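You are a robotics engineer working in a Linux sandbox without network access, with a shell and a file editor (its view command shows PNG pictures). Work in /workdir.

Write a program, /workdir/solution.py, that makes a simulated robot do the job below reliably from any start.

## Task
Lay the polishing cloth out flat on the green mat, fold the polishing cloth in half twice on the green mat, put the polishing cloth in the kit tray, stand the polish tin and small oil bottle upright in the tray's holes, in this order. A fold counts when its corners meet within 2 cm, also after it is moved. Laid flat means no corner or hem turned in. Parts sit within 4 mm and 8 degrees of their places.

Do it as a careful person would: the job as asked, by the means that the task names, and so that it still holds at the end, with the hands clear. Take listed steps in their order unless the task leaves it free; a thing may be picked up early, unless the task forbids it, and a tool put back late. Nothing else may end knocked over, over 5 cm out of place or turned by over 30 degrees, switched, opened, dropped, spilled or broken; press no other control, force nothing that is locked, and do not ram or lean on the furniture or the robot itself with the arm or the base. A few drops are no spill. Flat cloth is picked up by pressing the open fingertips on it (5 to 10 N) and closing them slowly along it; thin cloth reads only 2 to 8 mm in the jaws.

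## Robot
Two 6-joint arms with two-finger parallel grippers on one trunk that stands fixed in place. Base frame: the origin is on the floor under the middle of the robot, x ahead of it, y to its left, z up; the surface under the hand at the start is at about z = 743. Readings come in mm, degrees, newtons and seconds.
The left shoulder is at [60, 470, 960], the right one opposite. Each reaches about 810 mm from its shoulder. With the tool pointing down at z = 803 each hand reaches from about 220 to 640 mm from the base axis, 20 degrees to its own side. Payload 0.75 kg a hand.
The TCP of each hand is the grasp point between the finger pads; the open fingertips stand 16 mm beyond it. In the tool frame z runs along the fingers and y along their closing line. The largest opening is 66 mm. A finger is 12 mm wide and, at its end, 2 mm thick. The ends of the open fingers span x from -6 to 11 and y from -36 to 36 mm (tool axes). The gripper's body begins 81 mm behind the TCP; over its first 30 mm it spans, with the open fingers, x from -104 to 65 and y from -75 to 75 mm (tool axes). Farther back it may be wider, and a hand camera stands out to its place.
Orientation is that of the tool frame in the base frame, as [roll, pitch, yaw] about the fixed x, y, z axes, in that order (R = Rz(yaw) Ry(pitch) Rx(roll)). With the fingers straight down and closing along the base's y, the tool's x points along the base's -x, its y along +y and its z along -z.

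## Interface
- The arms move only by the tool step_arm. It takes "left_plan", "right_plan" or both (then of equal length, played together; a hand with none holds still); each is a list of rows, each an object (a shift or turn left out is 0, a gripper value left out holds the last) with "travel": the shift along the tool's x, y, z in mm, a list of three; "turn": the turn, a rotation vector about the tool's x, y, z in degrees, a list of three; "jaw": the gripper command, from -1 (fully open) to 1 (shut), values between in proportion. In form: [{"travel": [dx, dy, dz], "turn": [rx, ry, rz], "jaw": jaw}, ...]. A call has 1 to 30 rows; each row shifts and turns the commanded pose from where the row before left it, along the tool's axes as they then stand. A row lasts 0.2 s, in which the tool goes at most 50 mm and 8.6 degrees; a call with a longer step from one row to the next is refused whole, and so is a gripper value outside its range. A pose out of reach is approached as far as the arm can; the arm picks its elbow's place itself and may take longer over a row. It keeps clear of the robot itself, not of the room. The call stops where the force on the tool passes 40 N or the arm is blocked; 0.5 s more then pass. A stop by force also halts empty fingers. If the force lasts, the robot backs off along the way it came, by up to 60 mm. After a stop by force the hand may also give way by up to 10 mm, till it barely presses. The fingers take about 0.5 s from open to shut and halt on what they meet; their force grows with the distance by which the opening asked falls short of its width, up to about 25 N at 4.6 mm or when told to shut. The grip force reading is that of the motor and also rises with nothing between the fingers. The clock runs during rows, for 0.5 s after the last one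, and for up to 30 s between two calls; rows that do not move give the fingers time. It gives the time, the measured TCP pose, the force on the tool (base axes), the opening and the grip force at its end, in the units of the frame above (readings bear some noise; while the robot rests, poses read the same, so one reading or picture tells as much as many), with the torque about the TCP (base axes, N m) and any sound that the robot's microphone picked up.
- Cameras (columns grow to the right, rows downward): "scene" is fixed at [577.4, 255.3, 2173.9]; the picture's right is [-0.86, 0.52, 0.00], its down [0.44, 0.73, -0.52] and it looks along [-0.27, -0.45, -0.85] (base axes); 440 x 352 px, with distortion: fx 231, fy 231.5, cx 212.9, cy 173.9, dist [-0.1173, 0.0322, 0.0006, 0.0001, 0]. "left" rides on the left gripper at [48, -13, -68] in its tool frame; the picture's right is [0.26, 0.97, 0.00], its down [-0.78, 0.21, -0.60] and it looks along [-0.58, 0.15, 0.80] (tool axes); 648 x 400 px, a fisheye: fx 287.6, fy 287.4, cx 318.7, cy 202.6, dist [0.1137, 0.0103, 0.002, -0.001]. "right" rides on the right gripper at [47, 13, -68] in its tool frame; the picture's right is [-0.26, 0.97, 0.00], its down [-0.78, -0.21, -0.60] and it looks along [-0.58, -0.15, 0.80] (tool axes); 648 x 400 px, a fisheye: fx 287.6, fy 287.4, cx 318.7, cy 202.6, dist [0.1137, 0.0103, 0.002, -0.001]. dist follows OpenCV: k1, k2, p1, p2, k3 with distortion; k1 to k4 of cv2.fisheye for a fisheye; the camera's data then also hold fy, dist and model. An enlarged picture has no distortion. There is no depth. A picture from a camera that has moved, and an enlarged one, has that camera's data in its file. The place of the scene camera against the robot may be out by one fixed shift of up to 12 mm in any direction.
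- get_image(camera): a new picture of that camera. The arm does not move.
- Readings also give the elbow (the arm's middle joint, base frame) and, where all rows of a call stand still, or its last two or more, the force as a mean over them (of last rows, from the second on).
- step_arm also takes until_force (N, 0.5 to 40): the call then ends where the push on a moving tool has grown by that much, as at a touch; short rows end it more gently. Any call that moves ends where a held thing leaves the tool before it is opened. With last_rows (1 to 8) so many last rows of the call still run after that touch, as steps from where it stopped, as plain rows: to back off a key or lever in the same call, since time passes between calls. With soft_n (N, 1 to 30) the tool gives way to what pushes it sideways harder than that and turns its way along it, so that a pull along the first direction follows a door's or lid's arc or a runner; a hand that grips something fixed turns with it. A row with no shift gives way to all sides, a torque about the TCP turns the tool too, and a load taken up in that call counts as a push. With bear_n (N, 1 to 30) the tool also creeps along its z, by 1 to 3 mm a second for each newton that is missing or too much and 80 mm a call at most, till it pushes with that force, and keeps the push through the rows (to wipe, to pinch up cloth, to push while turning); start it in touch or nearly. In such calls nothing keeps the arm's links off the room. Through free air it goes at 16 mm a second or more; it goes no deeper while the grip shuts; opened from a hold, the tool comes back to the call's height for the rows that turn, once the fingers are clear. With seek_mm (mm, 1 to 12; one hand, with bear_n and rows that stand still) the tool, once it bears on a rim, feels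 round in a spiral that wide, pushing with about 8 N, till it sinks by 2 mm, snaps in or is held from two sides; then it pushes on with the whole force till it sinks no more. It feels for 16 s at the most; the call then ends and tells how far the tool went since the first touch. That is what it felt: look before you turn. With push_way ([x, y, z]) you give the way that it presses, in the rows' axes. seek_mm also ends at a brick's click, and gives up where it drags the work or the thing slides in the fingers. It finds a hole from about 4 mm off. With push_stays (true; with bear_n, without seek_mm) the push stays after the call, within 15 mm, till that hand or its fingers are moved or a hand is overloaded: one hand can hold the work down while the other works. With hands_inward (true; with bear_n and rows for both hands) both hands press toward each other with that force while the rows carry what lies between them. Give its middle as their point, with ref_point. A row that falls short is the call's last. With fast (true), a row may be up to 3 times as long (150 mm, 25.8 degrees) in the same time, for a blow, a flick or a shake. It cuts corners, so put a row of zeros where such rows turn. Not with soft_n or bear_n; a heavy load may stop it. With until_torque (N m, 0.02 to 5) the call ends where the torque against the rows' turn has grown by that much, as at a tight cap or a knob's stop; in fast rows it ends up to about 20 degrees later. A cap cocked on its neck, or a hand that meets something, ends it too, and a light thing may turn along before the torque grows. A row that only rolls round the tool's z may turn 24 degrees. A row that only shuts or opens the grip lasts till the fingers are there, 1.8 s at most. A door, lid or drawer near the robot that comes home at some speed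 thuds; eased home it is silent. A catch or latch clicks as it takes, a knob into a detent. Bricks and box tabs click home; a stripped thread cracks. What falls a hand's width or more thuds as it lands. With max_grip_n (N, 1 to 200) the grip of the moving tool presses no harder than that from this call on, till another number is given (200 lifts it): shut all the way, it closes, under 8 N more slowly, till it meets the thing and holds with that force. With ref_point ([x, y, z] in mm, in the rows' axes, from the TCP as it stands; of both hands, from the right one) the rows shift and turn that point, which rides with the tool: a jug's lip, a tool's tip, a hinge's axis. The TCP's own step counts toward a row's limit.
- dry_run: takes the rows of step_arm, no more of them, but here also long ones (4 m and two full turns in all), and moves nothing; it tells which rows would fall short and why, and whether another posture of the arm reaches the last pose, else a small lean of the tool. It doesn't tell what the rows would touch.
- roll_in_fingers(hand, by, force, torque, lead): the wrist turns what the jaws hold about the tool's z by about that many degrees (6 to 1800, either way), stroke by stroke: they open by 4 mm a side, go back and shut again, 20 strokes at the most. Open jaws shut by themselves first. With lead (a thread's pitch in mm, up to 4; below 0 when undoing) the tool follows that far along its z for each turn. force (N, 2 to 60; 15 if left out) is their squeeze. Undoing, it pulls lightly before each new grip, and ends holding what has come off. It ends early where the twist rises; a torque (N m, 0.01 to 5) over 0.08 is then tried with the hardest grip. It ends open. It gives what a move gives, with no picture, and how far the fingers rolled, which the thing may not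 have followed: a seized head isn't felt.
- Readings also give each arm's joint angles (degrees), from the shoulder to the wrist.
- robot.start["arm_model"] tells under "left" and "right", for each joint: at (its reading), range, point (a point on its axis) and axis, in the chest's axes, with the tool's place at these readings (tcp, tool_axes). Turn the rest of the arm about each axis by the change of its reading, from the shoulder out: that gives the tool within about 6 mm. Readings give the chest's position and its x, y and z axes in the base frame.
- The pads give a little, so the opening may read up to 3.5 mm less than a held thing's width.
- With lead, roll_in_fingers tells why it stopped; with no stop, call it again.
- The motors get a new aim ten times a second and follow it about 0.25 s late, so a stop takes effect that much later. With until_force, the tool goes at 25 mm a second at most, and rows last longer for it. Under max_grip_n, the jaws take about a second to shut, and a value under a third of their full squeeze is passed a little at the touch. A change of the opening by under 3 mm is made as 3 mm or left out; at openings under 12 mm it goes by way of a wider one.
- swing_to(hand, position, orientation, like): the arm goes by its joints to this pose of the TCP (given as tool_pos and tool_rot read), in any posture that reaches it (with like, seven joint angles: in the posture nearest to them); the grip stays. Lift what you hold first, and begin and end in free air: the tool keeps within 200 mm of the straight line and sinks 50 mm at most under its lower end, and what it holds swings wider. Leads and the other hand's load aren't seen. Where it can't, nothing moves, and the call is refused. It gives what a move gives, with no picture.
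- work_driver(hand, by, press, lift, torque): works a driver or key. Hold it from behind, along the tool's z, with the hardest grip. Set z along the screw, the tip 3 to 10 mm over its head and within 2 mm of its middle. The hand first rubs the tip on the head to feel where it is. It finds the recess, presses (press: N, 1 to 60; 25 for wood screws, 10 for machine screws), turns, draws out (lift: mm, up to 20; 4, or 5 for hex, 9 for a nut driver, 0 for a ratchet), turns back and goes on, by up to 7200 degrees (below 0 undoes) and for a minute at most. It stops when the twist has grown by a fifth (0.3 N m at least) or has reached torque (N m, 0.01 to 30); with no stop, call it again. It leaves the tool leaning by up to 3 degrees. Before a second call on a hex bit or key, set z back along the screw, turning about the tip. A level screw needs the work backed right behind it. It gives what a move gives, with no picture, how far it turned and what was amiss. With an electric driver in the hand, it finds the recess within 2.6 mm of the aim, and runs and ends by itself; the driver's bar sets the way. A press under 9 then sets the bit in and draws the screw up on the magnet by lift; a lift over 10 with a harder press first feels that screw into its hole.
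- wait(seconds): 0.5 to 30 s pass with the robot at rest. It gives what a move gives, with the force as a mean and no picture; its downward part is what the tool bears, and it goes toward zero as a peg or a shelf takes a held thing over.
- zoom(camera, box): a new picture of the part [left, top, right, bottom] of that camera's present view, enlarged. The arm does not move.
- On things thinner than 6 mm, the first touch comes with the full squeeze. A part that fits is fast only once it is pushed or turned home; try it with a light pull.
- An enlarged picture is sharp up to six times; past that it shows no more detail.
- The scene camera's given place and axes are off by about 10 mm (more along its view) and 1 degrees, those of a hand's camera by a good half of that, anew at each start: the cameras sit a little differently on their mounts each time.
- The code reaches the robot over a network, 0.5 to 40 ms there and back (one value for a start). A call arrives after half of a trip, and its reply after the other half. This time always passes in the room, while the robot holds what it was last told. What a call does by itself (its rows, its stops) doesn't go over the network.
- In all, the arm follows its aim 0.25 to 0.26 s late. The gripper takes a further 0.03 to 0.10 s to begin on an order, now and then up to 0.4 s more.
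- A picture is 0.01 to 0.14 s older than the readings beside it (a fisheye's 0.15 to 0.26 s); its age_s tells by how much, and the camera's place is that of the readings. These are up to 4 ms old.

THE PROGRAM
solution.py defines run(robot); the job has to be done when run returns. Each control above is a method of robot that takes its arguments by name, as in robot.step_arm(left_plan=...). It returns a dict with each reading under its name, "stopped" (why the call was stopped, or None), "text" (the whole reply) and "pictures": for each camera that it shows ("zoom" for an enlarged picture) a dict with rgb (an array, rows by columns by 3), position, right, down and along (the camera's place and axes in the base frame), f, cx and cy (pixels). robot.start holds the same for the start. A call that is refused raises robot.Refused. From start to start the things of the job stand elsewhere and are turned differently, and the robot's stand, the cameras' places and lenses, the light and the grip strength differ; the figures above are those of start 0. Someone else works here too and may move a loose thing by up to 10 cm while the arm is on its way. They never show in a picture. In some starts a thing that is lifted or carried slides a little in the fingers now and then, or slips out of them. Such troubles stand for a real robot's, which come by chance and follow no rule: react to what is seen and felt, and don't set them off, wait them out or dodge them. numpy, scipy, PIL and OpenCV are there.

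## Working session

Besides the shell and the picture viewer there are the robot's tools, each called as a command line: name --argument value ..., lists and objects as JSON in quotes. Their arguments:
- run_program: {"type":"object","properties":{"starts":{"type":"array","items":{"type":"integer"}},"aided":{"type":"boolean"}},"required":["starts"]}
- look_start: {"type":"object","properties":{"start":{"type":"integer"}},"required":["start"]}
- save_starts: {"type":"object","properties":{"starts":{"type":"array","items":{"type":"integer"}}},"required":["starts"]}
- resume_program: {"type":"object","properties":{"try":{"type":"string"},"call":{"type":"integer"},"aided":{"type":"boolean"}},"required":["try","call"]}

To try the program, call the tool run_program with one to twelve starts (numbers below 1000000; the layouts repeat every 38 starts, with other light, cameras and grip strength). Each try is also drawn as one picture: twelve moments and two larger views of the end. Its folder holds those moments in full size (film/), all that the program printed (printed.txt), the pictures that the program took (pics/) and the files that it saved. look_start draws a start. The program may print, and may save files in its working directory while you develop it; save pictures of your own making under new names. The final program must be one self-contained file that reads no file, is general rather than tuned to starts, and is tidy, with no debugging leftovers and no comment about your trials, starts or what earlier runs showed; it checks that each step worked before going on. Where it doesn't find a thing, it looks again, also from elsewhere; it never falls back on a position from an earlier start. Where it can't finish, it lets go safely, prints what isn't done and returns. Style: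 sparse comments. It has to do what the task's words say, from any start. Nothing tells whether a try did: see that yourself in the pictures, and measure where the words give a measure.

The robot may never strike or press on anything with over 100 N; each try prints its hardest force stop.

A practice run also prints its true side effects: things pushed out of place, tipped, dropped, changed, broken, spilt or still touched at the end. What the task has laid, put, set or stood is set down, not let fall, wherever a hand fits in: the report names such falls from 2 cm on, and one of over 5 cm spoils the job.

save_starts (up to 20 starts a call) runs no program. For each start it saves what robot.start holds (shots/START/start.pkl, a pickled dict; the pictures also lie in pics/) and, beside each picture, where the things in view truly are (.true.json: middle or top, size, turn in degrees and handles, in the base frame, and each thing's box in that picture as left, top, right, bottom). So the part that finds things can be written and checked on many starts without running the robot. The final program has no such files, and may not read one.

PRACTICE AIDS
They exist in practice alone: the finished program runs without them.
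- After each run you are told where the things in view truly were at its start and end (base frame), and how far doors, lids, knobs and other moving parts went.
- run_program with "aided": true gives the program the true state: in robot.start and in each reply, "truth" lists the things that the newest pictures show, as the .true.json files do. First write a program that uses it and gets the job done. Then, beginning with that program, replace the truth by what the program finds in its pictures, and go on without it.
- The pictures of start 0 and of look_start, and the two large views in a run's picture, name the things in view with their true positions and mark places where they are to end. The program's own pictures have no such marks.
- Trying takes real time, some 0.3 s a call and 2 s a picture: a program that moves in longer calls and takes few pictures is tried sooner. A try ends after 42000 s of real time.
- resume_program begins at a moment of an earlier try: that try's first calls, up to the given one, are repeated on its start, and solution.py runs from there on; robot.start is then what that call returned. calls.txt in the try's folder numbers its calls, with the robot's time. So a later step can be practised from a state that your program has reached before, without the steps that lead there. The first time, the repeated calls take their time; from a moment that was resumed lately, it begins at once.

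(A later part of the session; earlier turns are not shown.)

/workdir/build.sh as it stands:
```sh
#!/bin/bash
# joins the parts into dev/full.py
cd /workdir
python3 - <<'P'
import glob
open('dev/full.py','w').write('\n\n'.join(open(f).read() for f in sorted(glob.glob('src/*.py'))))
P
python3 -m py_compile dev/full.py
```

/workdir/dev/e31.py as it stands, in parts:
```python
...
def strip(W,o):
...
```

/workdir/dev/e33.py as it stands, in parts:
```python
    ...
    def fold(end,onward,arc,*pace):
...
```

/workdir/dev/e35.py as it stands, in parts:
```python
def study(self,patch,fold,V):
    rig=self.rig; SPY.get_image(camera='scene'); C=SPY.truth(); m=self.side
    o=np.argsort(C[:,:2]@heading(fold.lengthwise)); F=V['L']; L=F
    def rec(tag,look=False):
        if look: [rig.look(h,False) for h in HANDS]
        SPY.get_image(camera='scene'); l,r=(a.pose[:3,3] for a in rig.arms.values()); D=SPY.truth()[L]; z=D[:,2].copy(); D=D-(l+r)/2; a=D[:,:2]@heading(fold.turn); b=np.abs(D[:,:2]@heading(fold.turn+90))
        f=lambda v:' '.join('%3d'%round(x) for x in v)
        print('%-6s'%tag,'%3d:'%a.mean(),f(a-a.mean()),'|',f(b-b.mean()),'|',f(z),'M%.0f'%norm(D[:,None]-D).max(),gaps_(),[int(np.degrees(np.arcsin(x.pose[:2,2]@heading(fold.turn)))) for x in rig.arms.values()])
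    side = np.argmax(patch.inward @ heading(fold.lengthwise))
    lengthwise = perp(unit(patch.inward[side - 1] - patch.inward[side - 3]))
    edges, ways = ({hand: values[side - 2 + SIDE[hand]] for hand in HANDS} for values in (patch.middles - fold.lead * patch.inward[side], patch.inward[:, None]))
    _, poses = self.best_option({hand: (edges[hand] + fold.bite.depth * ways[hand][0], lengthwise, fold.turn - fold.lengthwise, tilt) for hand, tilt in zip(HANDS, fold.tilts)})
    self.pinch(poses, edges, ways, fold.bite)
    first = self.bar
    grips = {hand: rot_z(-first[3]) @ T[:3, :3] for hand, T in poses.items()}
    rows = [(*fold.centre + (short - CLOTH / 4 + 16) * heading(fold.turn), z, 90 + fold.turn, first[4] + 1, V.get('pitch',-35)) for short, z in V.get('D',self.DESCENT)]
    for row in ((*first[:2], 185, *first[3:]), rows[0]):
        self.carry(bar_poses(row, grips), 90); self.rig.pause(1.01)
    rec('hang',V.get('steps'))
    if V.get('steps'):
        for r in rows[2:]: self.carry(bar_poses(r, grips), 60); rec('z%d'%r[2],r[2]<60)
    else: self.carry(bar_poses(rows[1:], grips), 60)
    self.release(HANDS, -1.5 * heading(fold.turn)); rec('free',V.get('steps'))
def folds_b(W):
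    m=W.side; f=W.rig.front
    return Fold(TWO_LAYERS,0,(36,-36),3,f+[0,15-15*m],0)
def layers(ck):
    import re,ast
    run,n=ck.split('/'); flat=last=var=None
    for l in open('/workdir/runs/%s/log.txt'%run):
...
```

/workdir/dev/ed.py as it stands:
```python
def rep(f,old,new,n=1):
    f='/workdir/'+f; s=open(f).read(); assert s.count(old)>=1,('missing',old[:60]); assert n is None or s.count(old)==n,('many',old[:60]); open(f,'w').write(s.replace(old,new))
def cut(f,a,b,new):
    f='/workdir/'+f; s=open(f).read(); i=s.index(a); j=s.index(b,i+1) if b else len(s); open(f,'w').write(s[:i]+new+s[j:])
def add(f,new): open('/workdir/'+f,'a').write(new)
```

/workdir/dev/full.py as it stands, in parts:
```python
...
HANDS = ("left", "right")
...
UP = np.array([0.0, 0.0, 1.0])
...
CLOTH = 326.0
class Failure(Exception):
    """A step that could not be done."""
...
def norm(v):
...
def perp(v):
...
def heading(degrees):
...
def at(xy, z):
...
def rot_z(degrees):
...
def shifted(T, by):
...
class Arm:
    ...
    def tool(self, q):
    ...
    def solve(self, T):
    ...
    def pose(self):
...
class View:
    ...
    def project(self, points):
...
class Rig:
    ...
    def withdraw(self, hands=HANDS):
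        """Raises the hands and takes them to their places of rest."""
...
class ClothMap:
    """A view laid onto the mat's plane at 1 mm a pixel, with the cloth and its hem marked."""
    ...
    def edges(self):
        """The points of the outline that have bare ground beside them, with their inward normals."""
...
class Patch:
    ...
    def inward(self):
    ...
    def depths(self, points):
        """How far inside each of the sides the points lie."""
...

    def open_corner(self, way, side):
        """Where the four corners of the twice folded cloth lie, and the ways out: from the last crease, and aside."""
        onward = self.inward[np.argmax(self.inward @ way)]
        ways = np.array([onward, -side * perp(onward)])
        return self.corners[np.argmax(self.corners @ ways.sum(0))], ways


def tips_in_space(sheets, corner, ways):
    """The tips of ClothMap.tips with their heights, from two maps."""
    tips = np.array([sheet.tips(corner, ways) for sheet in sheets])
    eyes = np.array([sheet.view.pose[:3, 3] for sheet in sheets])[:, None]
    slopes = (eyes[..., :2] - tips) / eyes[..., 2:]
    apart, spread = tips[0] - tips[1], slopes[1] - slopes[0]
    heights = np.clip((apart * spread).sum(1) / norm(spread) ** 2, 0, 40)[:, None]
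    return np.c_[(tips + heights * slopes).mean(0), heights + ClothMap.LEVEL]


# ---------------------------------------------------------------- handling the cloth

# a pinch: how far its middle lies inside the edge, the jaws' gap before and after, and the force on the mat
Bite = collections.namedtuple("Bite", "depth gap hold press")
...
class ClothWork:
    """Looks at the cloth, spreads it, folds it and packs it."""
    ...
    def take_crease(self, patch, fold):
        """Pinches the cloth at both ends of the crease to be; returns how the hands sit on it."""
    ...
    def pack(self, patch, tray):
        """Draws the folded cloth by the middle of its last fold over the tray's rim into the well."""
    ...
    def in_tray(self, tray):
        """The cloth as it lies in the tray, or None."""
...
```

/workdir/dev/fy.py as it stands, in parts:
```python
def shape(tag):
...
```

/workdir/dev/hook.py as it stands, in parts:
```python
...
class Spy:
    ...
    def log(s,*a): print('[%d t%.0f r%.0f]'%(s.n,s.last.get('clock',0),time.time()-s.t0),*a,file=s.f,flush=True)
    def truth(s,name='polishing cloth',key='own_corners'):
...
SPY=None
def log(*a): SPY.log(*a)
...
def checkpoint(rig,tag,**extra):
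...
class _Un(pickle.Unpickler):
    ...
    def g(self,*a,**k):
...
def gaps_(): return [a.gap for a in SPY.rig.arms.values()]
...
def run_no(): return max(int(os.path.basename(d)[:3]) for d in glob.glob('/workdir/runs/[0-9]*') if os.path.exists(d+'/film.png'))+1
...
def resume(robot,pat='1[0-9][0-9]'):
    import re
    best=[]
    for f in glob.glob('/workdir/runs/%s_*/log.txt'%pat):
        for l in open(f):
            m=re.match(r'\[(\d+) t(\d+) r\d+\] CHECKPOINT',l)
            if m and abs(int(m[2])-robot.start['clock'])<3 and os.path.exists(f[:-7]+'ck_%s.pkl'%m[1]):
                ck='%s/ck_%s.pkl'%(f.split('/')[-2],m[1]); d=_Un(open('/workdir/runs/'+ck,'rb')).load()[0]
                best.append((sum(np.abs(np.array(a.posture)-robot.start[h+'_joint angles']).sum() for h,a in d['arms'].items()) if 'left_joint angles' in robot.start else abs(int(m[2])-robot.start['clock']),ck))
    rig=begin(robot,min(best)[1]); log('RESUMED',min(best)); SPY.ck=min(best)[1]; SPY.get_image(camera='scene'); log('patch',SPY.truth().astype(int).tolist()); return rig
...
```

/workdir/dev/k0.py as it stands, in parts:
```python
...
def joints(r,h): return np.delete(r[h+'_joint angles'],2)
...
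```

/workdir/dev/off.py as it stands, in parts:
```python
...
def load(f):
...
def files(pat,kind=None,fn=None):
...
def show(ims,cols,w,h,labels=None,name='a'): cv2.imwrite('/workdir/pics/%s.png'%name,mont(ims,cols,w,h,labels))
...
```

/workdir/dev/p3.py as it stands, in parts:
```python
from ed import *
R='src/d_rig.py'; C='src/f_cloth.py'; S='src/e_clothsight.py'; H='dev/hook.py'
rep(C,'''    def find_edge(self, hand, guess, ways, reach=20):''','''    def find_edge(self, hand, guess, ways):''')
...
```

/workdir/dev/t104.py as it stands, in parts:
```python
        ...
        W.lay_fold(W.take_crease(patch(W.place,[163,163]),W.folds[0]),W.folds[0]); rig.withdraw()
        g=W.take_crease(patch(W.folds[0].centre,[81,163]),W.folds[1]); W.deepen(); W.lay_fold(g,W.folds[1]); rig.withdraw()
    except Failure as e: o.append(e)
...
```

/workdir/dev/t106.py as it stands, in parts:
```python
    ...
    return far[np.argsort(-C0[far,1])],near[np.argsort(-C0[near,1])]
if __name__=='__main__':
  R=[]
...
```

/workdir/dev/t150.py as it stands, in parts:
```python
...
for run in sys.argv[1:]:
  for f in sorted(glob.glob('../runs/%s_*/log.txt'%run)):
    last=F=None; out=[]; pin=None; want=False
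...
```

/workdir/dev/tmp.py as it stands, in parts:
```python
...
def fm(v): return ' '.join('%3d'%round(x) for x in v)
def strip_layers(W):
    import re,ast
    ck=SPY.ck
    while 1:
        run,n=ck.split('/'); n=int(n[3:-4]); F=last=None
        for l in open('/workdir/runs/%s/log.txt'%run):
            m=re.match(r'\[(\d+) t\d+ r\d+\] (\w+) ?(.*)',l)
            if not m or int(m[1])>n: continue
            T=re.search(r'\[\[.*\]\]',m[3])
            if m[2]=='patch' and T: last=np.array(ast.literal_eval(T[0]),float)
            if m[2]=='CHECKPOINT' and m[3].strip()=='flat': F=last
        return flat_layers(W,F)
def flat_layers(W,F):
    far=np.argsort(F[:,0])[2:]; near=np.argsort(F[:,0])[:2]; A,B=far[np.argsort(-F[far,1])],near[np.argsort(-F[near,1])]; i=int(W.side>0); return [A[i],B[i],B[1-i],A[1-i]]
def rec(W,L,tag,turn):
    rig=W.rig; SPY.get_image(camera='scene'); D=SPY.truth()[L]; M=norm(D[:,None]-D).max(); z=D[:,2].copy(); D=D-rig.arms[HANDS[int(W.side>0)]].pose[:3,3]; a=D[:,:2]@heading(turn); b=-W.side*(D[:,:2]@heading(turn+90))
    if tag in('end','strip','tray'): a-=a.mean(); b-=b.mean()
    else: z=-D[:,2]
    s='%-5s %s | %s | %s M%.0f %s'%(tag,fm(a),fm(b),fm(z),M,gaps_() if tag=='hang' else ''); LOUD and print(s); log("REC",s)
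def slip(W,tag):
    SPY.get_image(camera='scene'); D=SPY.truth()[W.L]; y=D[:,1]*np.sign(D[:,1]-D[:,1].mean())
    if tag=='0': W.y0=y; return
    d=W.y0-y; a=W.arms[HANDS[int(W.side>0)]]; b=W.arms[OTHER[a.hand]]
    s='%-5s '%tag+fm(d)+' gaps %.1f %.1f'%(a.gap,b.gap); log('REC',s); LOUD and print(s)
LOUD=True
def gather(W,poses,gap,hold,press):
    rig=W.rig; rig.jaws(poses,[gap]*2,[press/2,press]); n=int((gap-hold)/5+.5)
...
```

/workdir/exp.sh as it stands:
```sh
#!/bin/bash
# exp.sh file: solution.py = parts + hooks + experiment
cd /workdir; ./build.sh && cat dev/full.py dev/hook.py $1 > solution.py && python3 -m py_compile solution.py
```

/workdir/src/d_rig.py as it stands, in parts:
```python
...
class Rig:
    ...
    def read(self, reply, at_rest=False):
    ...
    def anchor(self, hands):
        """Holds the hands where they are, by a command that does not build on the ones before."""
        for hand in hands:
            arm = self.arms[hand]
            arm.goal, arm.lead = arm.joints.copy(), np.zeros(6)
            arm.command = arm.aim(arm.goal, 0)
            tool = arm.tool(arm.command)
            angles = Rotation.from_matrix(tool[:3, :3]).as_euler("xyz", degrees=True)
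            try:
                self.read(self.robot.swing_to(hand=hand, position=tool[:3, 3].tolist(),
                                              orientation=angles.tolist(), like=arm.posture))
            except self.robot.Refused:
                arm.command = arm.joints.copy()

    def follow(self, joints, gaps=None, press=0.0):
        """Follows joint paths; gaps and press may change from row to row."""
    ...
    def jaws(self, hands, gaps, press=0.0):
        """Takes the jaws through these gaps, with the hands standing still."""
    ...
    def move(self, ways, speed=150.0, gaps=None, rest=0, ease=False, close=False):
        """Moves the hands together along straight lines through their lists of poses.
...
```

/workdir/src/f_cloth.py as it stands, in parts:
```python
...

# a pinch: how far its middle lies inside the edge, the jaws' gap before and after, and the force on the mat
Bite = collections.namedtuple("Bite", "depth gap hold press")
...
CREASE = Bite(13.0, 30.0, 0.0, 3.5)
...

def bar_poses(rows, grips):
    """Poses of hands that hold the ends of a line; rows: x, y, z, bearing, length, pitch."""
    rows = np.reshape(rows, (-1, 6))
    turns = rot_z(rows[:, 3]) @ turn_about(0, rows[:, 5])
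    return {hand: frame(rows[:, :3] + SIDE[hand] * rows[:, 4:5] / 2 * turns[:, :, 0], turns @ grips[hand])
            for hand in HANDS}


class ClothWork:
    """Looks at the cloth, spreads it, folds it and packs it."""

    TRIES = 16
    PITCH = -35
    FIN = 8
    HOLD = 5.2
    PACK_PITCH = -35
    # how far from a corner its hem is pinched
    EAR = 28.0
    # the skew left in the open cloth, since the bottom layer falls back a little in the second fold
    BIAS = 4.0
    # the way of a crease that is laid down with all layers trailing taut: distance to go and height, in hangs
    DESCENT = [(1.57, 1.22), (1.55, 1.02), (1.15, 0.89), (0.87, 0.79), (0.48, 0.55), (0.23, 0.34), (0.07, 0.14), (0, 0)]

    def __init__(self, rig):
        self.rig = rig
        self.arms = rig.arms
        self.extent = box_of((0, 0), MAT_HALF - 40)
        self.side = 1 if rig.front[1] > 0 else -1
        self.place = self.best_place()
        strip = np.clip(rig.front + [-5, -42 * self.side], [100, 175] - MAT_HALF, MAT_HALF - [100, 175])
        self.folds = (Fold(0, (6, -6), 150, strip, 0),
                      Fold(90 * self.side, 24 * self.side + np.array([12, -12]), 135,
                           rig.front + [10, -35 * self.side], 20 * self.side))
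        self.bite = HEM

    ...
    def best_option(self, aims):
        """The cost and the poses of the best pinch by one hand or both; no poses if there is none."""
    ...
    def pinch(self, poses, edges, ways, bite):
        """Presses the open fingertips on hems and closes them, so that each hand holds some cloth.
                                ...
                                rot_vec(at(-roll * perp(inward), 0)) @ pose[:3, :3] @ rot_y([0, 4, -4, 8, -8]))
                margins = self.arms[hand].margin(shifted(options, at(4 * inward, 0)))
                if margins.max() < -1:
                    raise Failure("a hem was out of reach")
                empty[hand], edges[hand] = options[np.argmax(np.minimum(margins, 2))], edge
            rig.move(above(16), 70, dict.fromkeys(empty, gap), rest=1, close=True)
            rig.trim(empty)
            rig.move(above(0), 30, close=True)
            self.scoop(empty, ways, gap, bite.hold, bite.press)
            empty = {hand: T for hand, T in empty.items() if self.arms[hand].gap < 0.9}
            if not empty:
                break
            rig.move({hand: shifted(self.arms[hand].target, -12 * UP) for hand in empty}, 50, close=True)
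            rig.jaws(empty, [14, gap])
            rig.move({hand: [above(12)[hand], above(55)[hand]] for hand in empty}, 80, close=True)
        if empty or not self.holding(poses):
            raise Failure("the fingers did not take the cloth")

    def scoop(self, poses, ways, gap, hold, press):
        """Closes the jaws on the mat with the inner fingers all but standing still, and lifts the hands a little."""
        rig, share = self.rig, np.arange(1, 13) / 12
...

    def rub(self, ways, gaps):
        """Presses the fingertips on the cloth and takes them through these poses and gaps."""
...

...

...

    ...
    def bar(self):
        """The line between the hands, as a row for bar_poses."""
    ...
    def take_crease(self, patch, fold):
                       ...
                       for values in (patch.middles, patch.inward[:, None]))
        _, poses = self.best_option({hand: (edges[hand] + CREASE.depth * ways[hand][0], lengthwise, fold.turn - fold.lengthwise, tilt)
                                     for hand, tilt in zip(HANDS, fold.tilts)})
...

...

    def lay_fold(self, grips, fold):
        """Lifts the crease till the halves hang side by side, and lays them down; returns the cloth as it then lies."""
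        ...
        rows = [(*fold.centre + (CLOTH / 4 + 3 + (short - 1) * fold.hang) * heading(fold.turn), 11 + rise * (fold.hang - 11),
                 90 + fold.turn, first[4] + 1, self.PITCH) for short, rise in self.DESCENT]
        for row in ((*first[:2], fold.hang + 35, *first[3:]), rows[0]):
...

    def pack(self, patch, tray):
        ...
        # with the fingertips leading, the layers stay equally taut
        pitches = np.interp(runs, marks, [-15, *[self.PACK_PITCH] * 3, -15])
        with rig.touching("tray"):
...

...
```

```bash
cd /workdir/dev; python3 - <<'E'
from ed import *
f='src/f_cloth.py'
cut(f,"# a pinch: how far","def bar_poses",'''# a pinch: how far its middle lies inside the edge, the jaws' gap, and the force on the mat
Bite = collections.namedtuple("Bite", "depth gap press")
HEM = Bite(2.5, 20.0, 7.0)
TOP_LAYER = Bite(20.0, 30.0, 4.0)
FIRST_CREASE = Bite(13.0, 30.0, 3.5)
SECOND_CREASE = Bite(16.0, 30.0, 14.0)
ALL_LAYERS = Bite(9.0, 46.0, 10.0)
# a fold: the bearing from the lower half to the upper, the hands' tilts and pinch, how far the cloth hangs
# below them, and the place and bearing with which it ends
Fold = collections.namedtuple("Fold", "lengthwise tilts bite hang centre turn")


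''')
rep(f,'''    PITCH = -35
    FIN = 8
    HOLD = 5.2
    PACK_PITCH = -35
''','''    # how far the hands lean when they draw the cloth along, with the fingertips leading
    PITCH = -35
''')
rep(f,"Fold(0, (6, -6), 150, strip, 0)","Fold(0, (6, -6), FIRST_CREASE, 150, strip, 0)")
rep(f,"24 * self.side + np.array([12, -12]), 135,","27 * self.side + np.array([15, -15]), SECOND_CREASE, 135,")
rep(f,"self.scoop(empty, ways, gap, bite.hold, bite.press)","self.scoop(empty, ways, gap, bite.press)")
cut(f,"    def scoop(","    def rub(",'''    def scoop(self, poses, ways, gap, press):
        """Closes the jaws on the mat and lifts the hands a little; across an edge the inner finger all but stands still."""
        rig, share = self.rig, np.arange(1, 13) / 12
        strides = {hand: at(self.STRIDE * gap * T[:2, 1] * np.round(T[:2, 1] @ ways[hand][0]), 0) for hand, T in poses.items()}
        rig.jaws(poses, [gap] * 2, [press / 2, press])
        if np.any(list(strides.values())):
            rig.follow({hand: self.arms[hand].solve(np.array([shifted(T, k * strides[hand]) for k in share]))
                        for hand, T in poses.items()}, dict.fromkeys(poses, gap * (1 - share[1::2].repeat(2))), press)
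        rig.jaws(poses, [0] * 4, [press, press, press, 0])
        rig.move({hand: shifted(T, strides[hand] + 20 * UP) for hand, T in poses.items()}, 60, close=True)

''')
rep(f,"    TRIES = 16\n","    TRIES = 16\n    STRIDE = 0.4\n")
cut(f,"        _, poses = self.best_option({hand: (edges[hand] + CREASE.depth","    def lay_fold(",'''        _, poses = self.best_option({hand: (edges[hand] + fold.bite.depth * ways[hand][0], lengthwise, fold.turn - fold.lengthwise, tilt)
                                     for hand, tilt in zip(HANDS, fold.tilts)})
        if not poses:
            raise Failure("the middle of the cloth is out of reach")
        self.pinch(poses, edges, ways, fold.bite)
        if fold.bite is SECOND_CREASE:
            self.deepen()
        return {hand: rot_z(-self.bar[3]) @ T[:3, :3] for hand, T in poses.items()}

    def deepen(self):
        """Draws the pinched crease up into a fin and takes that lower down, lightly, so that it keeps its inner layer."""
        poses = {hand: arm.target for hand, arm in self.arms.items()}
        for rise, gaps in ((6, [14, 24, 24]), (-15, [4.5] * 3)):
            self.rig.move({hand: shifted(T, rise * UP) for hand, T in poses.items()}, 55, close=True)
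            self.rig.jaws(HANDS, gaps)
        self.rig.move(poses, 60, close=True)

''')
rep(f,"self.PACK_PITCH","self.PITCH")
f='src/d_rig.py'
rep(f,'''            try:
                self.read(self.robot.swing_to(hand=hand, position=tool[:3, 3].tolist(),
                                              orientation=angles.tolist(), like=arm.posture))
            except self.robot.Refused:
                arm.command = arm.joints.copy()
''','''            with contextlib.suppress(self.robot.Refused):
                self.read(self.robot.swing_to(hand=hand, position=tool[:3, 3].tolist(),
                                              orientation=angles.tolist(), like=arm.posture))
''')
E
cd ..; ./build.sh; cd dev; sed -i 's/W.deepen(); //' t104.py; timeout 500 python3 t104.py
```

```text
0 [493 -19] [425 -42] [P [6 6] R [[-33 6] [-33 -6]] P [42 11] R [[-33 20] [-13 -15]]] ap5 j2 -6.3
1 [393  81] [425  42] [P [6 6] R [[-33 6] [-33 -6]] P [11 42] R [[-13 15] [-33 -20]]] ap5 j2 -6.3
2 [443  31] [425  42] [P [6 6] R [[-33 6] [-33 -6]] P [11 42] R [[-13 15] [-33 -20]]] ap5 j2 -6.3
3 [443 131] [425  68] [P [6 6] R [[-33 1] [-33 -6]] P [11 42] R [[-13 15] [-33 -20]]] ap8 j2 -5.6
7 [393 -69] [425 -42] [P [6 6] R [[-33 6] [-33 -6]] P [42 11] R [[-33 20] [-13 -15]]] ap5 j2 -6.2
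10 [393 -19] [425 -42] [P [6 6] R [[-33 6] [-33 -6]] P [42 11] R [[-33 20] [-13 -15]]] ap5 j2 -6.3
11 [393  31] [425  42] [P [6 6] R [[-33 6] [-33 -6]] P [11 42] R [[-13 15] [-33 -20]]] ap5 j2 -6.3
18 [543 -69] [425 -42] [P [6 6] R [[-33 6] [-33 -6]] P [42 11] R [[-33 20] [-13 -15]]] ap5 j2 -6.3
20 [443  81] [425  42] [P [6 6] R [[-33 6] [-33 -6]] P [11 42] R [[-13 15] [-33 -20]]] ap5 j2 -6.2
21 [443 -69] [425 -42] [P [6 6] R [[-33 6] [-33 -6]] P [42 11] R [[-33 20] [-13 -15]]] ap5 j2 -6.2
25 [493  81] [425  42] [P [6 6] R [[-33 6] [-33 -6]] P [11 42] R [[-13 15] [-33 -20]]] ap5 j2 -6.2
26 [393 131] [425  68] [P [6 6] R [[-33 1] [-33 -6]] P [11 42] R [[-13 15] [-33 -20]]] ap8 j2 -5.6
28 [443 -19] [425 -42] [P [6 6] R [[-33 6] [-33 -6]] P [42 11] R [[-33 20] [-13 -15]]] ap5 j2 -6.2
```

```bash
cd /workdir; python3 - <<'E'
s=open('dev/x48.py').read()
s=s[:s.index('def strip_layers')]+s[s.index('def flat_layers'):s.index('def slip(')]
s=s.replace("if tag in('end','strip','tray'):","if tag!='hang':")+"LOUD=True\n"
open('dev/x53.py','w').write(s)
E
cat > dev/e53.py <<'E'
def pack_rec(W,P,tray):
    f=W.folds[1]; _p,_r,_j=W.pinch,W.release,W.rig.jaws
    def p(*a): _p(*a); rec(W,W.L,'lift',f.turn); print(gaps_())
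    def r(*a): rec(W,W.L,'there',90); _r(*a); rec(W,W.L,'tray',90)
    def j(H,g,*a):
        o=_j(H,g,*a); rec(W,W.L,'j%d'%g[0],f.turn); return o
    W.pinch,W.release,W.rig.jaws=p,r,j
    try: W.pack(P,tray)
    finally: del W.pinch,W.release,W.rig.jaws
@guarded
def run(robot):
    global SNAP,ALL_LAYERS
    SNAP=False; n=run_no()
    rig=resume(robot); W=ClothWork(rig); W.L=SPY.extra['L']; P=SPY.extra['P']; f=W.folds[1]; tray=SPY.extra['tray']
    if n==154:
        P=W.lay_fold(W.take_crease(P,f),f); checkpoint(rig,'packet',P=P,tray=tray,L=W.L)
    rec(W,W.L,'end',f.turn)
    if n==155: W.STRIDE=0.55
    pack_rec(W,P,tray); W.in_tray(tray)
E
cat dev/x53.py dev/e53.py > dev/tmp.py; ./exp.sh dev/tmp.py
```

```text
(no output)
```

resume_program --try "148_start41" --call 159 --aided true

```text
start 41: the program ran to its end; ended at 342 s after 55 calls; force stops 0; side effects: none; picture: runs/154_start41/film.png
truly, at the start (base frame, mm): polishing cloth middle [380.0, 110.0, 761.0], its own corners [[317.0, 189.0, 744.0], [388.0, 115.0, 744.0], [488.0, 10.0, 744.0], [319.0, 130.0, 748.0]], 21% lying open; green mat top [443.0, 131.0, 743.0], turned -90.0 degrees; kit tray top [364.0, -254.0, 745.0], turned -90.0 degrees; polish tin middle [497.0, 422.0, 754.0], turned 90.0 degrees; small oil bottle middle [262.0, 423.0, 777.0], turned -114.0 degrees; kit tray middle [403.0, -254.0, 755.0], turned -90.0 degrees
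truly, at the end (base frame, mm): polishing cloth middle [380.0, -253.0, 749.0], its own corners [[310.0, -166.0, 746.0], [314.0, -174.0, 754.0], [315.0, -160.0, 756.0], [314.0, -162.0, 749.0]], 26% lying open; green mat top [443.0, 131.0, 743.0], turned -90.0 degrees; kit tray top [364.0, -254.0, 745.0], turned -90.0 degrees; polish tin middle [497.0, 422.0, 754.0], turned 90.0 degrees; small oil bottle middle [262.0, 423.0, 777.0], turned -114.0 degrees; kit tray middle [403.0, -254.0, 755.0], turned -90.0 degrees; teal dowel middle [352.0, -599.0, 783.0], turned -90.0 degrees; teal dowel middle [390.0, -599.0, 783.0], turned -90.0 degrees; teal dowel middle [428.0, -599.0, 783.0], turned -90.0 degrees; teal dowel middle [466.0, -599.0, 783.0], turned -90.0 degrees; dowel holder middle [428.0, -599.0, 751.0], turned -90.0 degrees; teal dowel middle [504.0, -599.0, 783.0], turned -90.0 degrees
end    -5   0   7  -2 |   1  -2   0   0 |   1   2   9  10 M14 
j46    -5   0   7  -3 |   2  -2   0   0 |   1   2   8  10 M14 
j0     -4   1   7  -4 |   1  -2   0   0 |   1   2   9   9 M14 
lift   -4   1   8  -5 |   2  -2   0   0 |   1   2   9   9 M14 
[65.9, 2.9]
there   0   4   6  -9 |   3  -1  -2  -1 |   3   6  13  11 M15 
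tray    0   4   6  -8 |   3  -1  -2  -1 |   3   6  13  11 M14
```

```bash
cd /workdir; grep CHECKPOINT runs/154_start41/log.txt; python3 - <<'E'
s=open('dev/e53.py').read()
s=s.replace("    if n==155: W.STRIDE=0.55\n","    if n==155: W.STRIDE=0.55\n    if n==156: ALL_LAYERS=Bite(6,36,10)\n").replace("W.in_tray(tray)","W.rig.withdraw()")
open('dev/e53.py','w').write(s)
E
cat dev/x53.py dev/e53.py > dev/tmp.py; ./exp.sh dev/tmp.py
```

```text
[190 t307 r227] CHECKPOINT packet
```

resume_program --try "154_start41" --call 190 --aided true

```text
start 41: the program ran to its end; ended at 341 s after 22 calls; force stops 0; side effects: none; picture: runs/155_start41/film.png
truly, at the start (base frame, mm): polishing cloth middle [380.0, 110.0, 761.0], its own corners [[317.0, 189.0, 744.0], [388.0, 115.0, 744.0], [488.0, 10.0, 744.0], [319.0, 130.0, 748.0]], 21% lying open; green mat top [443.0, 131.0, 743.0], turned -90.0 degrees; kit tray top [364.0, -254.0, 745.0], turned -90.0 degrees; polish tin middle [497.0, 422.0, 754.0], turned 90.0 degrees; small oil bottle middle [262.0, 423.0, 777.0], turned -114.0 degrees; kit tray middle [403.0, -254.0, 755.0], turned -90.0 degrees
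truly, at the end (base frame, mm): polishing cloth middle [374.0, -248.0, 749.0], its own corners [[297.0, -169.0, 746.0], [301.0, -177.0, 754.0], [300.0, -162.0, 756.0], [300.0, -165.0, 748.0]], 26% lying open; green mat top [443.0, 131.0, 743.0], turned -90.0 degrees; kit tray top [364.0, -254.0, 745.0], turned -90.0 degrees; polish tin middle [497.0, 422.0, 754.0], turned 90.0 degrees; small oil bottle middle [262.0, 423.0, 777.0], turned -114.0 degrees; kit tray middle [403.0, -254.0, 755.0], turned -90.0 degrees; teal dowel middle [352.0, -599.0, 783.0], turned -90.0 degrees; teal dowel middle [390.0, -599.0, 783.0], turned -90.0 degrees; teal dowel middle [428.0, -599.0, 783.0], turned -90.0 degrees; teal dowel middle [466.0, -599.0, 783.0], turned -90.0 degrees; dowel holder middle [428.0, -599.0, 751.0], turned -90.0 degrees; teal dowel middle [504.0, -599.0, 783.0], turned -90.0 degrees
end    -5   0   7  -2 |   1  -2   0   0 |   1   2   9  10 M14 
j46    -5   1   6  -2 |   1  -2   0   0 |   1   2   8  10 M13 
j0     -4   0   7  -3 |   2  -2   0   0 |   1   2   8   9 M14 
lift   -4   1   7  -4 |   2  -1   0   0 |   1   2   9   9 M14 
[65.9, 2.9]
there   0   3   6  -8 |   2   0   0  -2 |   3   6  13  11 M14 
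tray   -1   3   6  -9 |   2   0   0  -2 |   3   5  13  11 M15
```

resume_program --try "154_start41" --call 190 --aided true

```text
start 41: the program ran to its end; ended at 341 s after 22 calls; force stops 0; side effects: none; picture: runs/156_start41/film.png
truly, at the start (base frame, mm): polishing cloth middle [380.0, 110.0, 761.0], its own corners [[317.0, 189.0, 744.0], [388.0, 115.0, 744.0], [488.0, 10.0, 744.0], [319.0, 130.0, 748.0]], 21% lying open; green mat top [443.0, 131.0, 743.0], turned -90.0 degrees; kit tray top [364.0, -254.0, 745.0], turned -90.0 degrees; polish tin middle [497.0, 422.0, 754.0], turned 90.0 degrees; small oil bottle middle [262.0, 423.0, 777.0], turned -114.0 degrees; kit tray middle [403.0, -254.0, 755.0], turned -90.0 degrees
truly, at the end (base frame, mm): polishing cloth middle [376.0, -251.0, 749.0], its own corners [[300.0, -173.0, 746.0], [304.0, -173.0, 754.0], [305.0, -161.0, 754.0], [305.0, -166.0, 748.0]], 26% lying open; green mat top [443.0, 131.0, 743.0], turned -90.0 degrees; kit tray top [364.0, -254.0, 745.0], turned -90.0 degrees; polish tin middle [497.0, 422.0, 754.0], turned 90.0 degrees; small oil bottle middle [262.0, 423.0, 777.0], turned -114.0 degrees; kit tray middle [403.0, -254.0, 755.0], turned -90.0 degrees; teal dowel middle [352.0, -599.0, 783.0], turned -90.0 degrees; teal dowel middle [390.0, -599.0, 783.0], turned -90.0 degrees; teal dowel middle [428.0, -599.0, 783.0], turned -90.0 degrees; teal dowel middle [466.0, -599.0, 783.0], turned -90.0 degrees; dowel holder middle [428.0, -599.0, 751.0], turned -90.0 degrees; teal dowel middle [504.0, -599.0, 783.0], turned -90.0 degrees
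end    -5   0   7  -2 |   1  -2   0   0 |   1   2   9  10 M14 
j36    -5   0   7  -3 |   2  -2   0   0 |   1   2   8  10 M14 
j0     -4   1   7  -5 |   2  -1   0  -1 |   1   2   9   8 M14 
lift   -4   2   8  -6 |   2  -1   0  -1 |   1   2   9   8 M14 
[65.9, 2.9]
there  -5   2   7  -5 |   4  -1  -1   0 |   3   5  11  11 M15 
tray   -5   2   7  -5 |   4  -1  -1   0 |   3   5  11  11 M15
```

```bash
cd /workdir/dev; python3 - <<'E'
from ed import *
rep('src/f_cloth.py',"    STRIDE = 0.4\n",""); rep('src/f_cloth.py',"self.STRIDE","0.4")
E
../build.sh; cat > t153.py <<'E'
from off import *
import re,ast
def items(pats,tag):
    for pat in pats:
      for f in sorted(glob.glob('../runs/%s_*/log.txt'%pat)):
        last=None
        for l in open(f):
            m=re.match(r'\[(\d+) t\d+ r\d+\] (\w+) ?(.*)',l)
            if not m: continue
            T=re.search(r'\[\[.*\]\]',m[3])
            if m[2]=='patch' and T: last=np.array(ast.literal_eval(T[0]),float)
            if m[2]=='CHECKPOINT' and m[3].strip()==tag:
                try: d=pickle.load(open(f[:-7]+'ck_%s.pkl'%m[1],'rb'))
                except Exception as e: continue
                A=d[0]['arms']; side=1 if (A['left'].root+A['right'].root)[1]>0 else -1
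                if d[4].get('P') is not None: yield f.split('/')[2].replace('start','')+':'+m[1],d[4]['P'],last,side,d[4]
fm=lambda v:' '.join('%3d'%round(x) for x in v)
if __name__=='__main__':
  rows=[]
  for name,P,C,side,x in items(sys.argv[1:],'packet'):
    M=norm(C[:,None]-C).max()
    if M>45: continue
    c,ways=P.open_corner(heading(0),side)
    try: T=tips_in_space(P.sheets,c,ways)
    except Failure: continue
    k=np.argmax(P.inward@ways[0]); o=c-((c-P.corners[k])@ways[0])*ways[0]
    F=lambda X:np.c_[(X[:,:2]-o)@ways.T,X[:,2]]
    T,C=F(T),F(C); C=C[np.argsort(C[:,2])]; rows.append((M,name,T,C,P.ragged,P.stray))
  pickle.dump(rows,open('pk.pkl','wb'))
  for M,name,T,C,r,s in sorted(rows,key=lambda r:r[0]):
    print('%-11s M%2.0f V%2.0f'%(name,M,norm(T[:,None]-T).max()),'|',fm(T[:,0]),'|',fm(T[:,1]),'|',fm(T[:,2]),'|| ',fm(C[:,0]),'|',fm(C[:,1]),'|',fm(C[2:,2]))
E
python3 t153.py 129 '14[4-8]' '15[0-4]'
```

```text
129_2:286   M 9 V 4 | 162 161 159 |  -6  -7  -5 |   7   6   5 ||  161 155 161 163 |  -3  -4  -3  -5 |   3   6
148_20:204  M12 V10 | 157 162 154 |  -2  -8  -2 |  10   6  10 ||  153 157 164 157 |  -4 -11  -4   0 |   5   9
148_64:204  M12 V 4 | 162 161 158 |  -3  -4  -3 |   8   7   9 ||  152 159 163 163 |  -4  -3  -7  -2 |   1   6
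148_45:196  M13 V 4 | 160 160 159 |  -3  -7  -4 |   8   6   7 ||  150 158 162 161 |  -4  -3  -4  -2 |   4   6
129_64:244  M13 V 1 | 161 161 160 |  -4  -4  -4 |   9   8   9 ||  154 166 160 163 |  -5 -12  -4  -3 |   2   8
129_64:493  M14 V 6 | 159 159 157 |  -3  -9  -4 |   7   8   7 ||  152 158 163 160 |  -4  -4 -12  -2 |   1   5
154_41:190  M14 V 8 | 156 164 161 |  -5  -6  -6 |  12   9  11 ||  154 160 166 157 |  -2  -6  -4  -3 |   9  10
129_70:192  M15 V 2 | 162 161 161 |  -6  -8  -6 |   8   9   8 ||  150 158 161 163 |  -2  -4  -6  -4 |   6   7
148_21:265  M15 V 2 | 159 159 158 |  -5  -7  -6 |  13  13  13 ||  151 163 157 160 |  -2  -8  -1  -4 |   5  13
129_13:216  M16 V 8 | 159 158 159 |  -9 -10  -6 |  12  13   6 ||  152 160 162 161 |  -1  -4 -12  -8 |   6  12
148_7:195   M17 V12 | 159 165 158 |  -3 -13  -4 |   8   5   7 ||  151 159 167 161 |  -2  -3  -9  -1 |   4   6
148_70:205  M17 V 3 | 161 161 160 |  -8  -8  -7 |  10  10   8 ||  149 157 162 162 |  -1  -3 -11  -6 |   5  11
129_41:190  M21 V15 | 157 168 157 |  -5 -12  -3 |  11  13   7 ||  154 170 158 170 |  -1 -12  -4 -10 |  10  13
129_63:490  M21 V 7 | 156 153 154 |  -3  -6  -1 |  14  20  15 ||  158 162 159 155 | -12 -14  -1  -4 |   5  20
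129_45:183  M24 V22 | 160 173 159 |  -3 -19  -3 |   8   6   9 ||  154 173 175 162 |  -3 -11 -15   0 |   5   9
129_20:201  M25 V24 | 157 171 154 |  -6 -20  -4 |  11   3   9 ||  154 174 169 157 |  -2 -17 -15  -5 |   1  11
148_41:198  M26 V20 | 158 172 155 |  -3 -13  -3 |  10   9  10 ||  153 170 158 174 |  -1 -12  -2 -12 |   9  10
129_63:287  M26 V27 | 160 170 152 | -11 -22  -2 |  11   6   5 ||  172 153 164 162 | -19  -2 -14 -10 |   6   9
145_45:198  M26 V 5 | 159 159 159 |   2  -3  -3 |  25  26  26 ||  170 166 151 166 | -155 -156 -173 -159 |   1  11
148_52:221  M28 V25 | 162 175 157 |  -8 -21  -3 |   9   6   4 ||  174 153 176 162 | -17  -1 -17  -5 |   5   7
129_20:519  M29 V21 | 159 174 157 |  -2 -16  -3 |   5   4   3 ||  154 160 176 173 |  -3  -1 -13 -26 |   3   5
129_2:621   M31 V29 | 160 168 149 |  -9 -23  -1 |   7   6   2 ||  151 160 171 170 |   0 -10 -24 -19 |   1   4
```

```bash
cd /workdir/dev; python3 - <<'E'
from ed import *
cut('src/e_clothsight.py',"    def open_corner(",None,'''    def open_corner(self, way, side):
        """The corner on one side of a fold that opens this way, and the ways out: from the crease, and aside."""
        onward = self.inward[np.argmax(self.inward @ way)]
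        ways = np.array([onward, -side * perp(onward)])
        return self.corners[np.argmax(self.corners @ ways.sum(0))], ways

    def mismatch(self, way, side, bend, floor=0.0):
        """How far apart the layers' corners lie at an open corner, seen in two maps.

        The hidden bottom layer is as long as the top layer and the crease's bend leave it."""
        corner, ways = self.open_corner(way, side)
        tips = np.array([sheet.tips(corner, ways) for sheet in self.sheets])
        eyes = np.array([sheet.view.pose[:3, 3] for sheet in self.sheets])[:, None]
        slopes = (eyes[..., :2] - tips) / eyes[..., 2:]
        heights = np.clip(((tips[0] - tips[1]) * (slopes[1] - slopes[0])).sum(1) / norm(slopes[1] - slopes[0]) ** 2, 0, 40)[:, None]
        tips = np.c_[(tips + heights * slopes).mean(0), heights + ClothMap.LEVEL]
        lengths = self.depths(np.array([corner, tips[0, :2]]))[:, np.argmax(self.inward @ way)]
        tips = np.vstack([tips, at(corner + [CLOTH - bend - lengths.sum(), -3] @ ways, floor + 1)])
        return norm(tips[:, None] - tips).max()
''')
E
../build.sh; grep -n "TRAY_FLOOR\|WELL" ../src/g_kitsight.py | head -5; cat > t154.py <<'E'
from t153 import *
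import full
_n=full.norm; last=[None]
def n_(v):
    if np.shape(v)==(4,4,3): last[0]=v[:,3]
    return _n(v)
full.norm=n_
R=sys.argv[2:]; o=[]
if 'p' in sys.argv[1]:
  for name,P,C,side,x in items(R,'packet'):
    try: o.append((round(norm(C[:,None]-C).max()),round(P.mismatch(heading(0),side,14))))
    except Failure: pass
  print('packet',*['%d:%d'%v for v in sorted(o)]); o=[]
if 's' in sys.argv[1]:
  for name,P,C,side,x in items(R,'strip'):
    try: o.append((round(np.sort(norm(C[:,None]-C),1)[:,1].max()),round(max(P.mismatch(heading(0),s,3) for s in(1,-1)))))
    except Failure: pass
  print('strip',*['%d:%d'%v for v in sorted(o)])
if 't' in sys.argv[1]:
  for name,P,C,side,x in items(R,'packed'):
    run,n=name.split(':'); f=[f for f in files(run.replace('_','_start'),'zoom') if int(f.split('/')[-1][:4])<=int(n)][-1]; v=load(f); C=truth(v)
    if len(P.sheets)<2: P.sheets.append(ClothMap(v,P.sheets[0].origin+360))
    try: m=P.mismatch(heading(90),side,14,2)
    except Failure: m=-1
    T=last[0]; C=C[np.argsort(C[:,2])]
    print('%-11s M%2.0f V%2.0f'%(name,_n(C[:,None]-C).max(),m),fm(P.sides),'|',fm(T[:3,1]),'|',fm(T[:3,0]),'|',fm(T[:3,2]),'||',fm((C-C[0])[1:,1]),'|',fm((C-C[0])[1:,0]),'|',fm((C-C[0])[1:,2]))
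E
python3 t154.py pst 117 129 '14[4-8]' '15[0-4]'
```

```text
5:TRAY_FLOOR = 2.0
8:WELL = np.array([-39.0, 0.0, 0.0])
9:WELL_HALF = np.array([110.0, 110.0])
65:    for centre, half in ((np.zeros(2), TRAY_HALF), (WELL[:2], -WELL_HALF)):
packet 9:13 12:10 12:14 13:11 13:12 14:11 14:12 15:14 15:14 16:15 17:14 17:17 18:21 21:20 21:20 21:20 21:24 22:14 24:21 24:28 25:24 26:22 26:26 26:27 26:28 27:16 28:20 28:28 28:31 29:25 29:121 30:31 31:24 31:29 31:29 36:35 44:16 47:23 49:51 54:35 61:23 62:24 62:133 69:11 99:23 102:12 118:12 119:54 122:25 126:33 155:47 162:15 172:82 179:2 192:20
strip 2:10 2:14 3:6 3:7 4:7 4:8 4:19 5:9 5:9 5:9 5:10 5:10 5:12 5:12 5:15 6:8 6:9 6:10 6:11 6:11 6:14 6:14 7:8 7:8 7:9 7:10 7:11 7:12 7:17 8:9 8:12 8:13 8:13 8:13 8:14 8:15 8:19 8:19 9:14 9:23 10:14 10:16 10:20 10:27 11:19 12:13 12:15 12:15 12:15 12:21 13:14 13:21 13:34 14:27 15:15 15:17 15:17 15:18 15:24 16:11 17:18 18:15 18:18 19:19 28:28 32:31 41:15
117_42:284  M25 V29 169 179 168 159 |  21  28  22 |   2  -6   2 |   8   3   6 || -22 -18 -12 |  11  11  11 |   1   7   8
117_42:1017 M37 V35 164 183 167 160 | -19  14   6 |   0  -8  -1 |   5  -1   6 || -12  14  20 |  -5  -4 -22 |   4   5  10
117_45:870  M28 V26 157 177 167 167 |  -9  15  -9 |  -5 -10  -8 |  14   9  19 ||   7  23  -3 |  -5 -10  -7 |   2   7  17
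117_45:1316 M21 V22 162 164 168 164 |  13  11  12 |  -3  -9  -7 |   9  17  13 ||   9  11  16 |  -3  -1  -4 |   0   1  13
117_56:336  M27 V28 160 180 166 164 |  -7  18   6 |   2  -9   3 |   6  -1   0 ||  -8   4 -21 |  12  -1  10 |   2   2   5
117_63:297  M113 V51 136 208 100 150 | -36 -37 -42 |   0  10  -8 |  31  21  27 || -113 -85 -69 |   5  21  28 |   0   0   0
117_64:350  M35 V56 161 160 175 187 |  -6  15 -27 |   2  27  -6 |   9  15  34 ||   6  -4  19 |   1  -5  21 |   2   7   7
117_64:585  M24 V52 162 163 175 177 |   8  16 -24 |   7  21  -6 |  -1  13  33 ||   1 -13 -13 |   4  -9 -15 |   1   2   2
117_66:389  M22 V23 164 176 167 162 |   3  18   1 |  -1  -9  -5 |   9   2  16 ||   2  14  -4 |  -1 -10  -5 |   2   3  14
117_66:1142 M23 V23 164 160 183 168 |  -4  -1  -7 |  -6  -7  -9 |  15  12  20 ||  -3   1  -7 |  -1  12   4 |   2   8  22
117_70:433  M30 V18 160 170 173 166 |   0  11  -2 |   2  -8   3 |  10   9  15 ||   8   7  -8 | -12  -1   8 |   1   6  16
129_13:253  M17 V26 165 171 167 164 |   3  11   2 |   0 -18  -1 |  10  16  10 ||   7  10  -2 |  -1 -10   0 |   1   4  10
129_2:318   M14 V15 161 167 163 167 |  -3   9   7 |   4   1  -1 |   8  -1   0 ||   4   5  -5 |   0   0   8 |   1   2   7
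129_41:222  M23 V34 157 159 174 185 |  11  25  11 |  -1  11  -2 |   7  20  -1 ||  16   2  15 |  14   2  12 |   0  10  12
129_63:522  M20 V10 157 164 172 164 |   6  10   9 |  -1  -1  -2 |   5   1   1 ||   4   2  -7 |   1 -10  -7 |   2   5  16
129_64:276  M27 V58 162 165 183 173 |   3  10 -31 |  10  27  -4 |  -1   6  32 ||   5   8  -6 |   1   8 -14 |   1   1   6
129_64:525  M19 V25 163 164 169 173 |   1   6 -10 |   2  15  -1 |   4  18   7 ||   6  10  -2 |   2  12  -2 |   1   1   4
129_70:222  M22 V38 163 170 174 167 | -17  -2 -16 |  -3 -28  -1 |   8  27   4 ||   5 -12   6 |   0   8  -4 |   0   3   7
```

```bash
cd /workdir/dev; cat > t155.py <<'E'
from t153 import *
ims=[];lab=[]
for a in sys.argv[1:]:
    run,n=a.split(':'); fs=[f for f in files(run.replace('_','_start'),'zoom') if int(f.split('/')[-1][:4])<=int(n)][-2:]
    for f in fs:
        v=load(f); im=v.rgb[...,::-1].copy(); C=truth(v)
        if C is not None:
            for u in v.project(C): cv2.circle(im,(int(u[0]),int(u[1])),4,(255,0,0),-1)
        ims.append(im); lab.append(a)
show(ims,4,400,300,lab)
E
python3 t155.py 129_64:276 129_70:222 129_13:253 129_64:525 129_41:222 129_63:522
```

```text
(no output)
```

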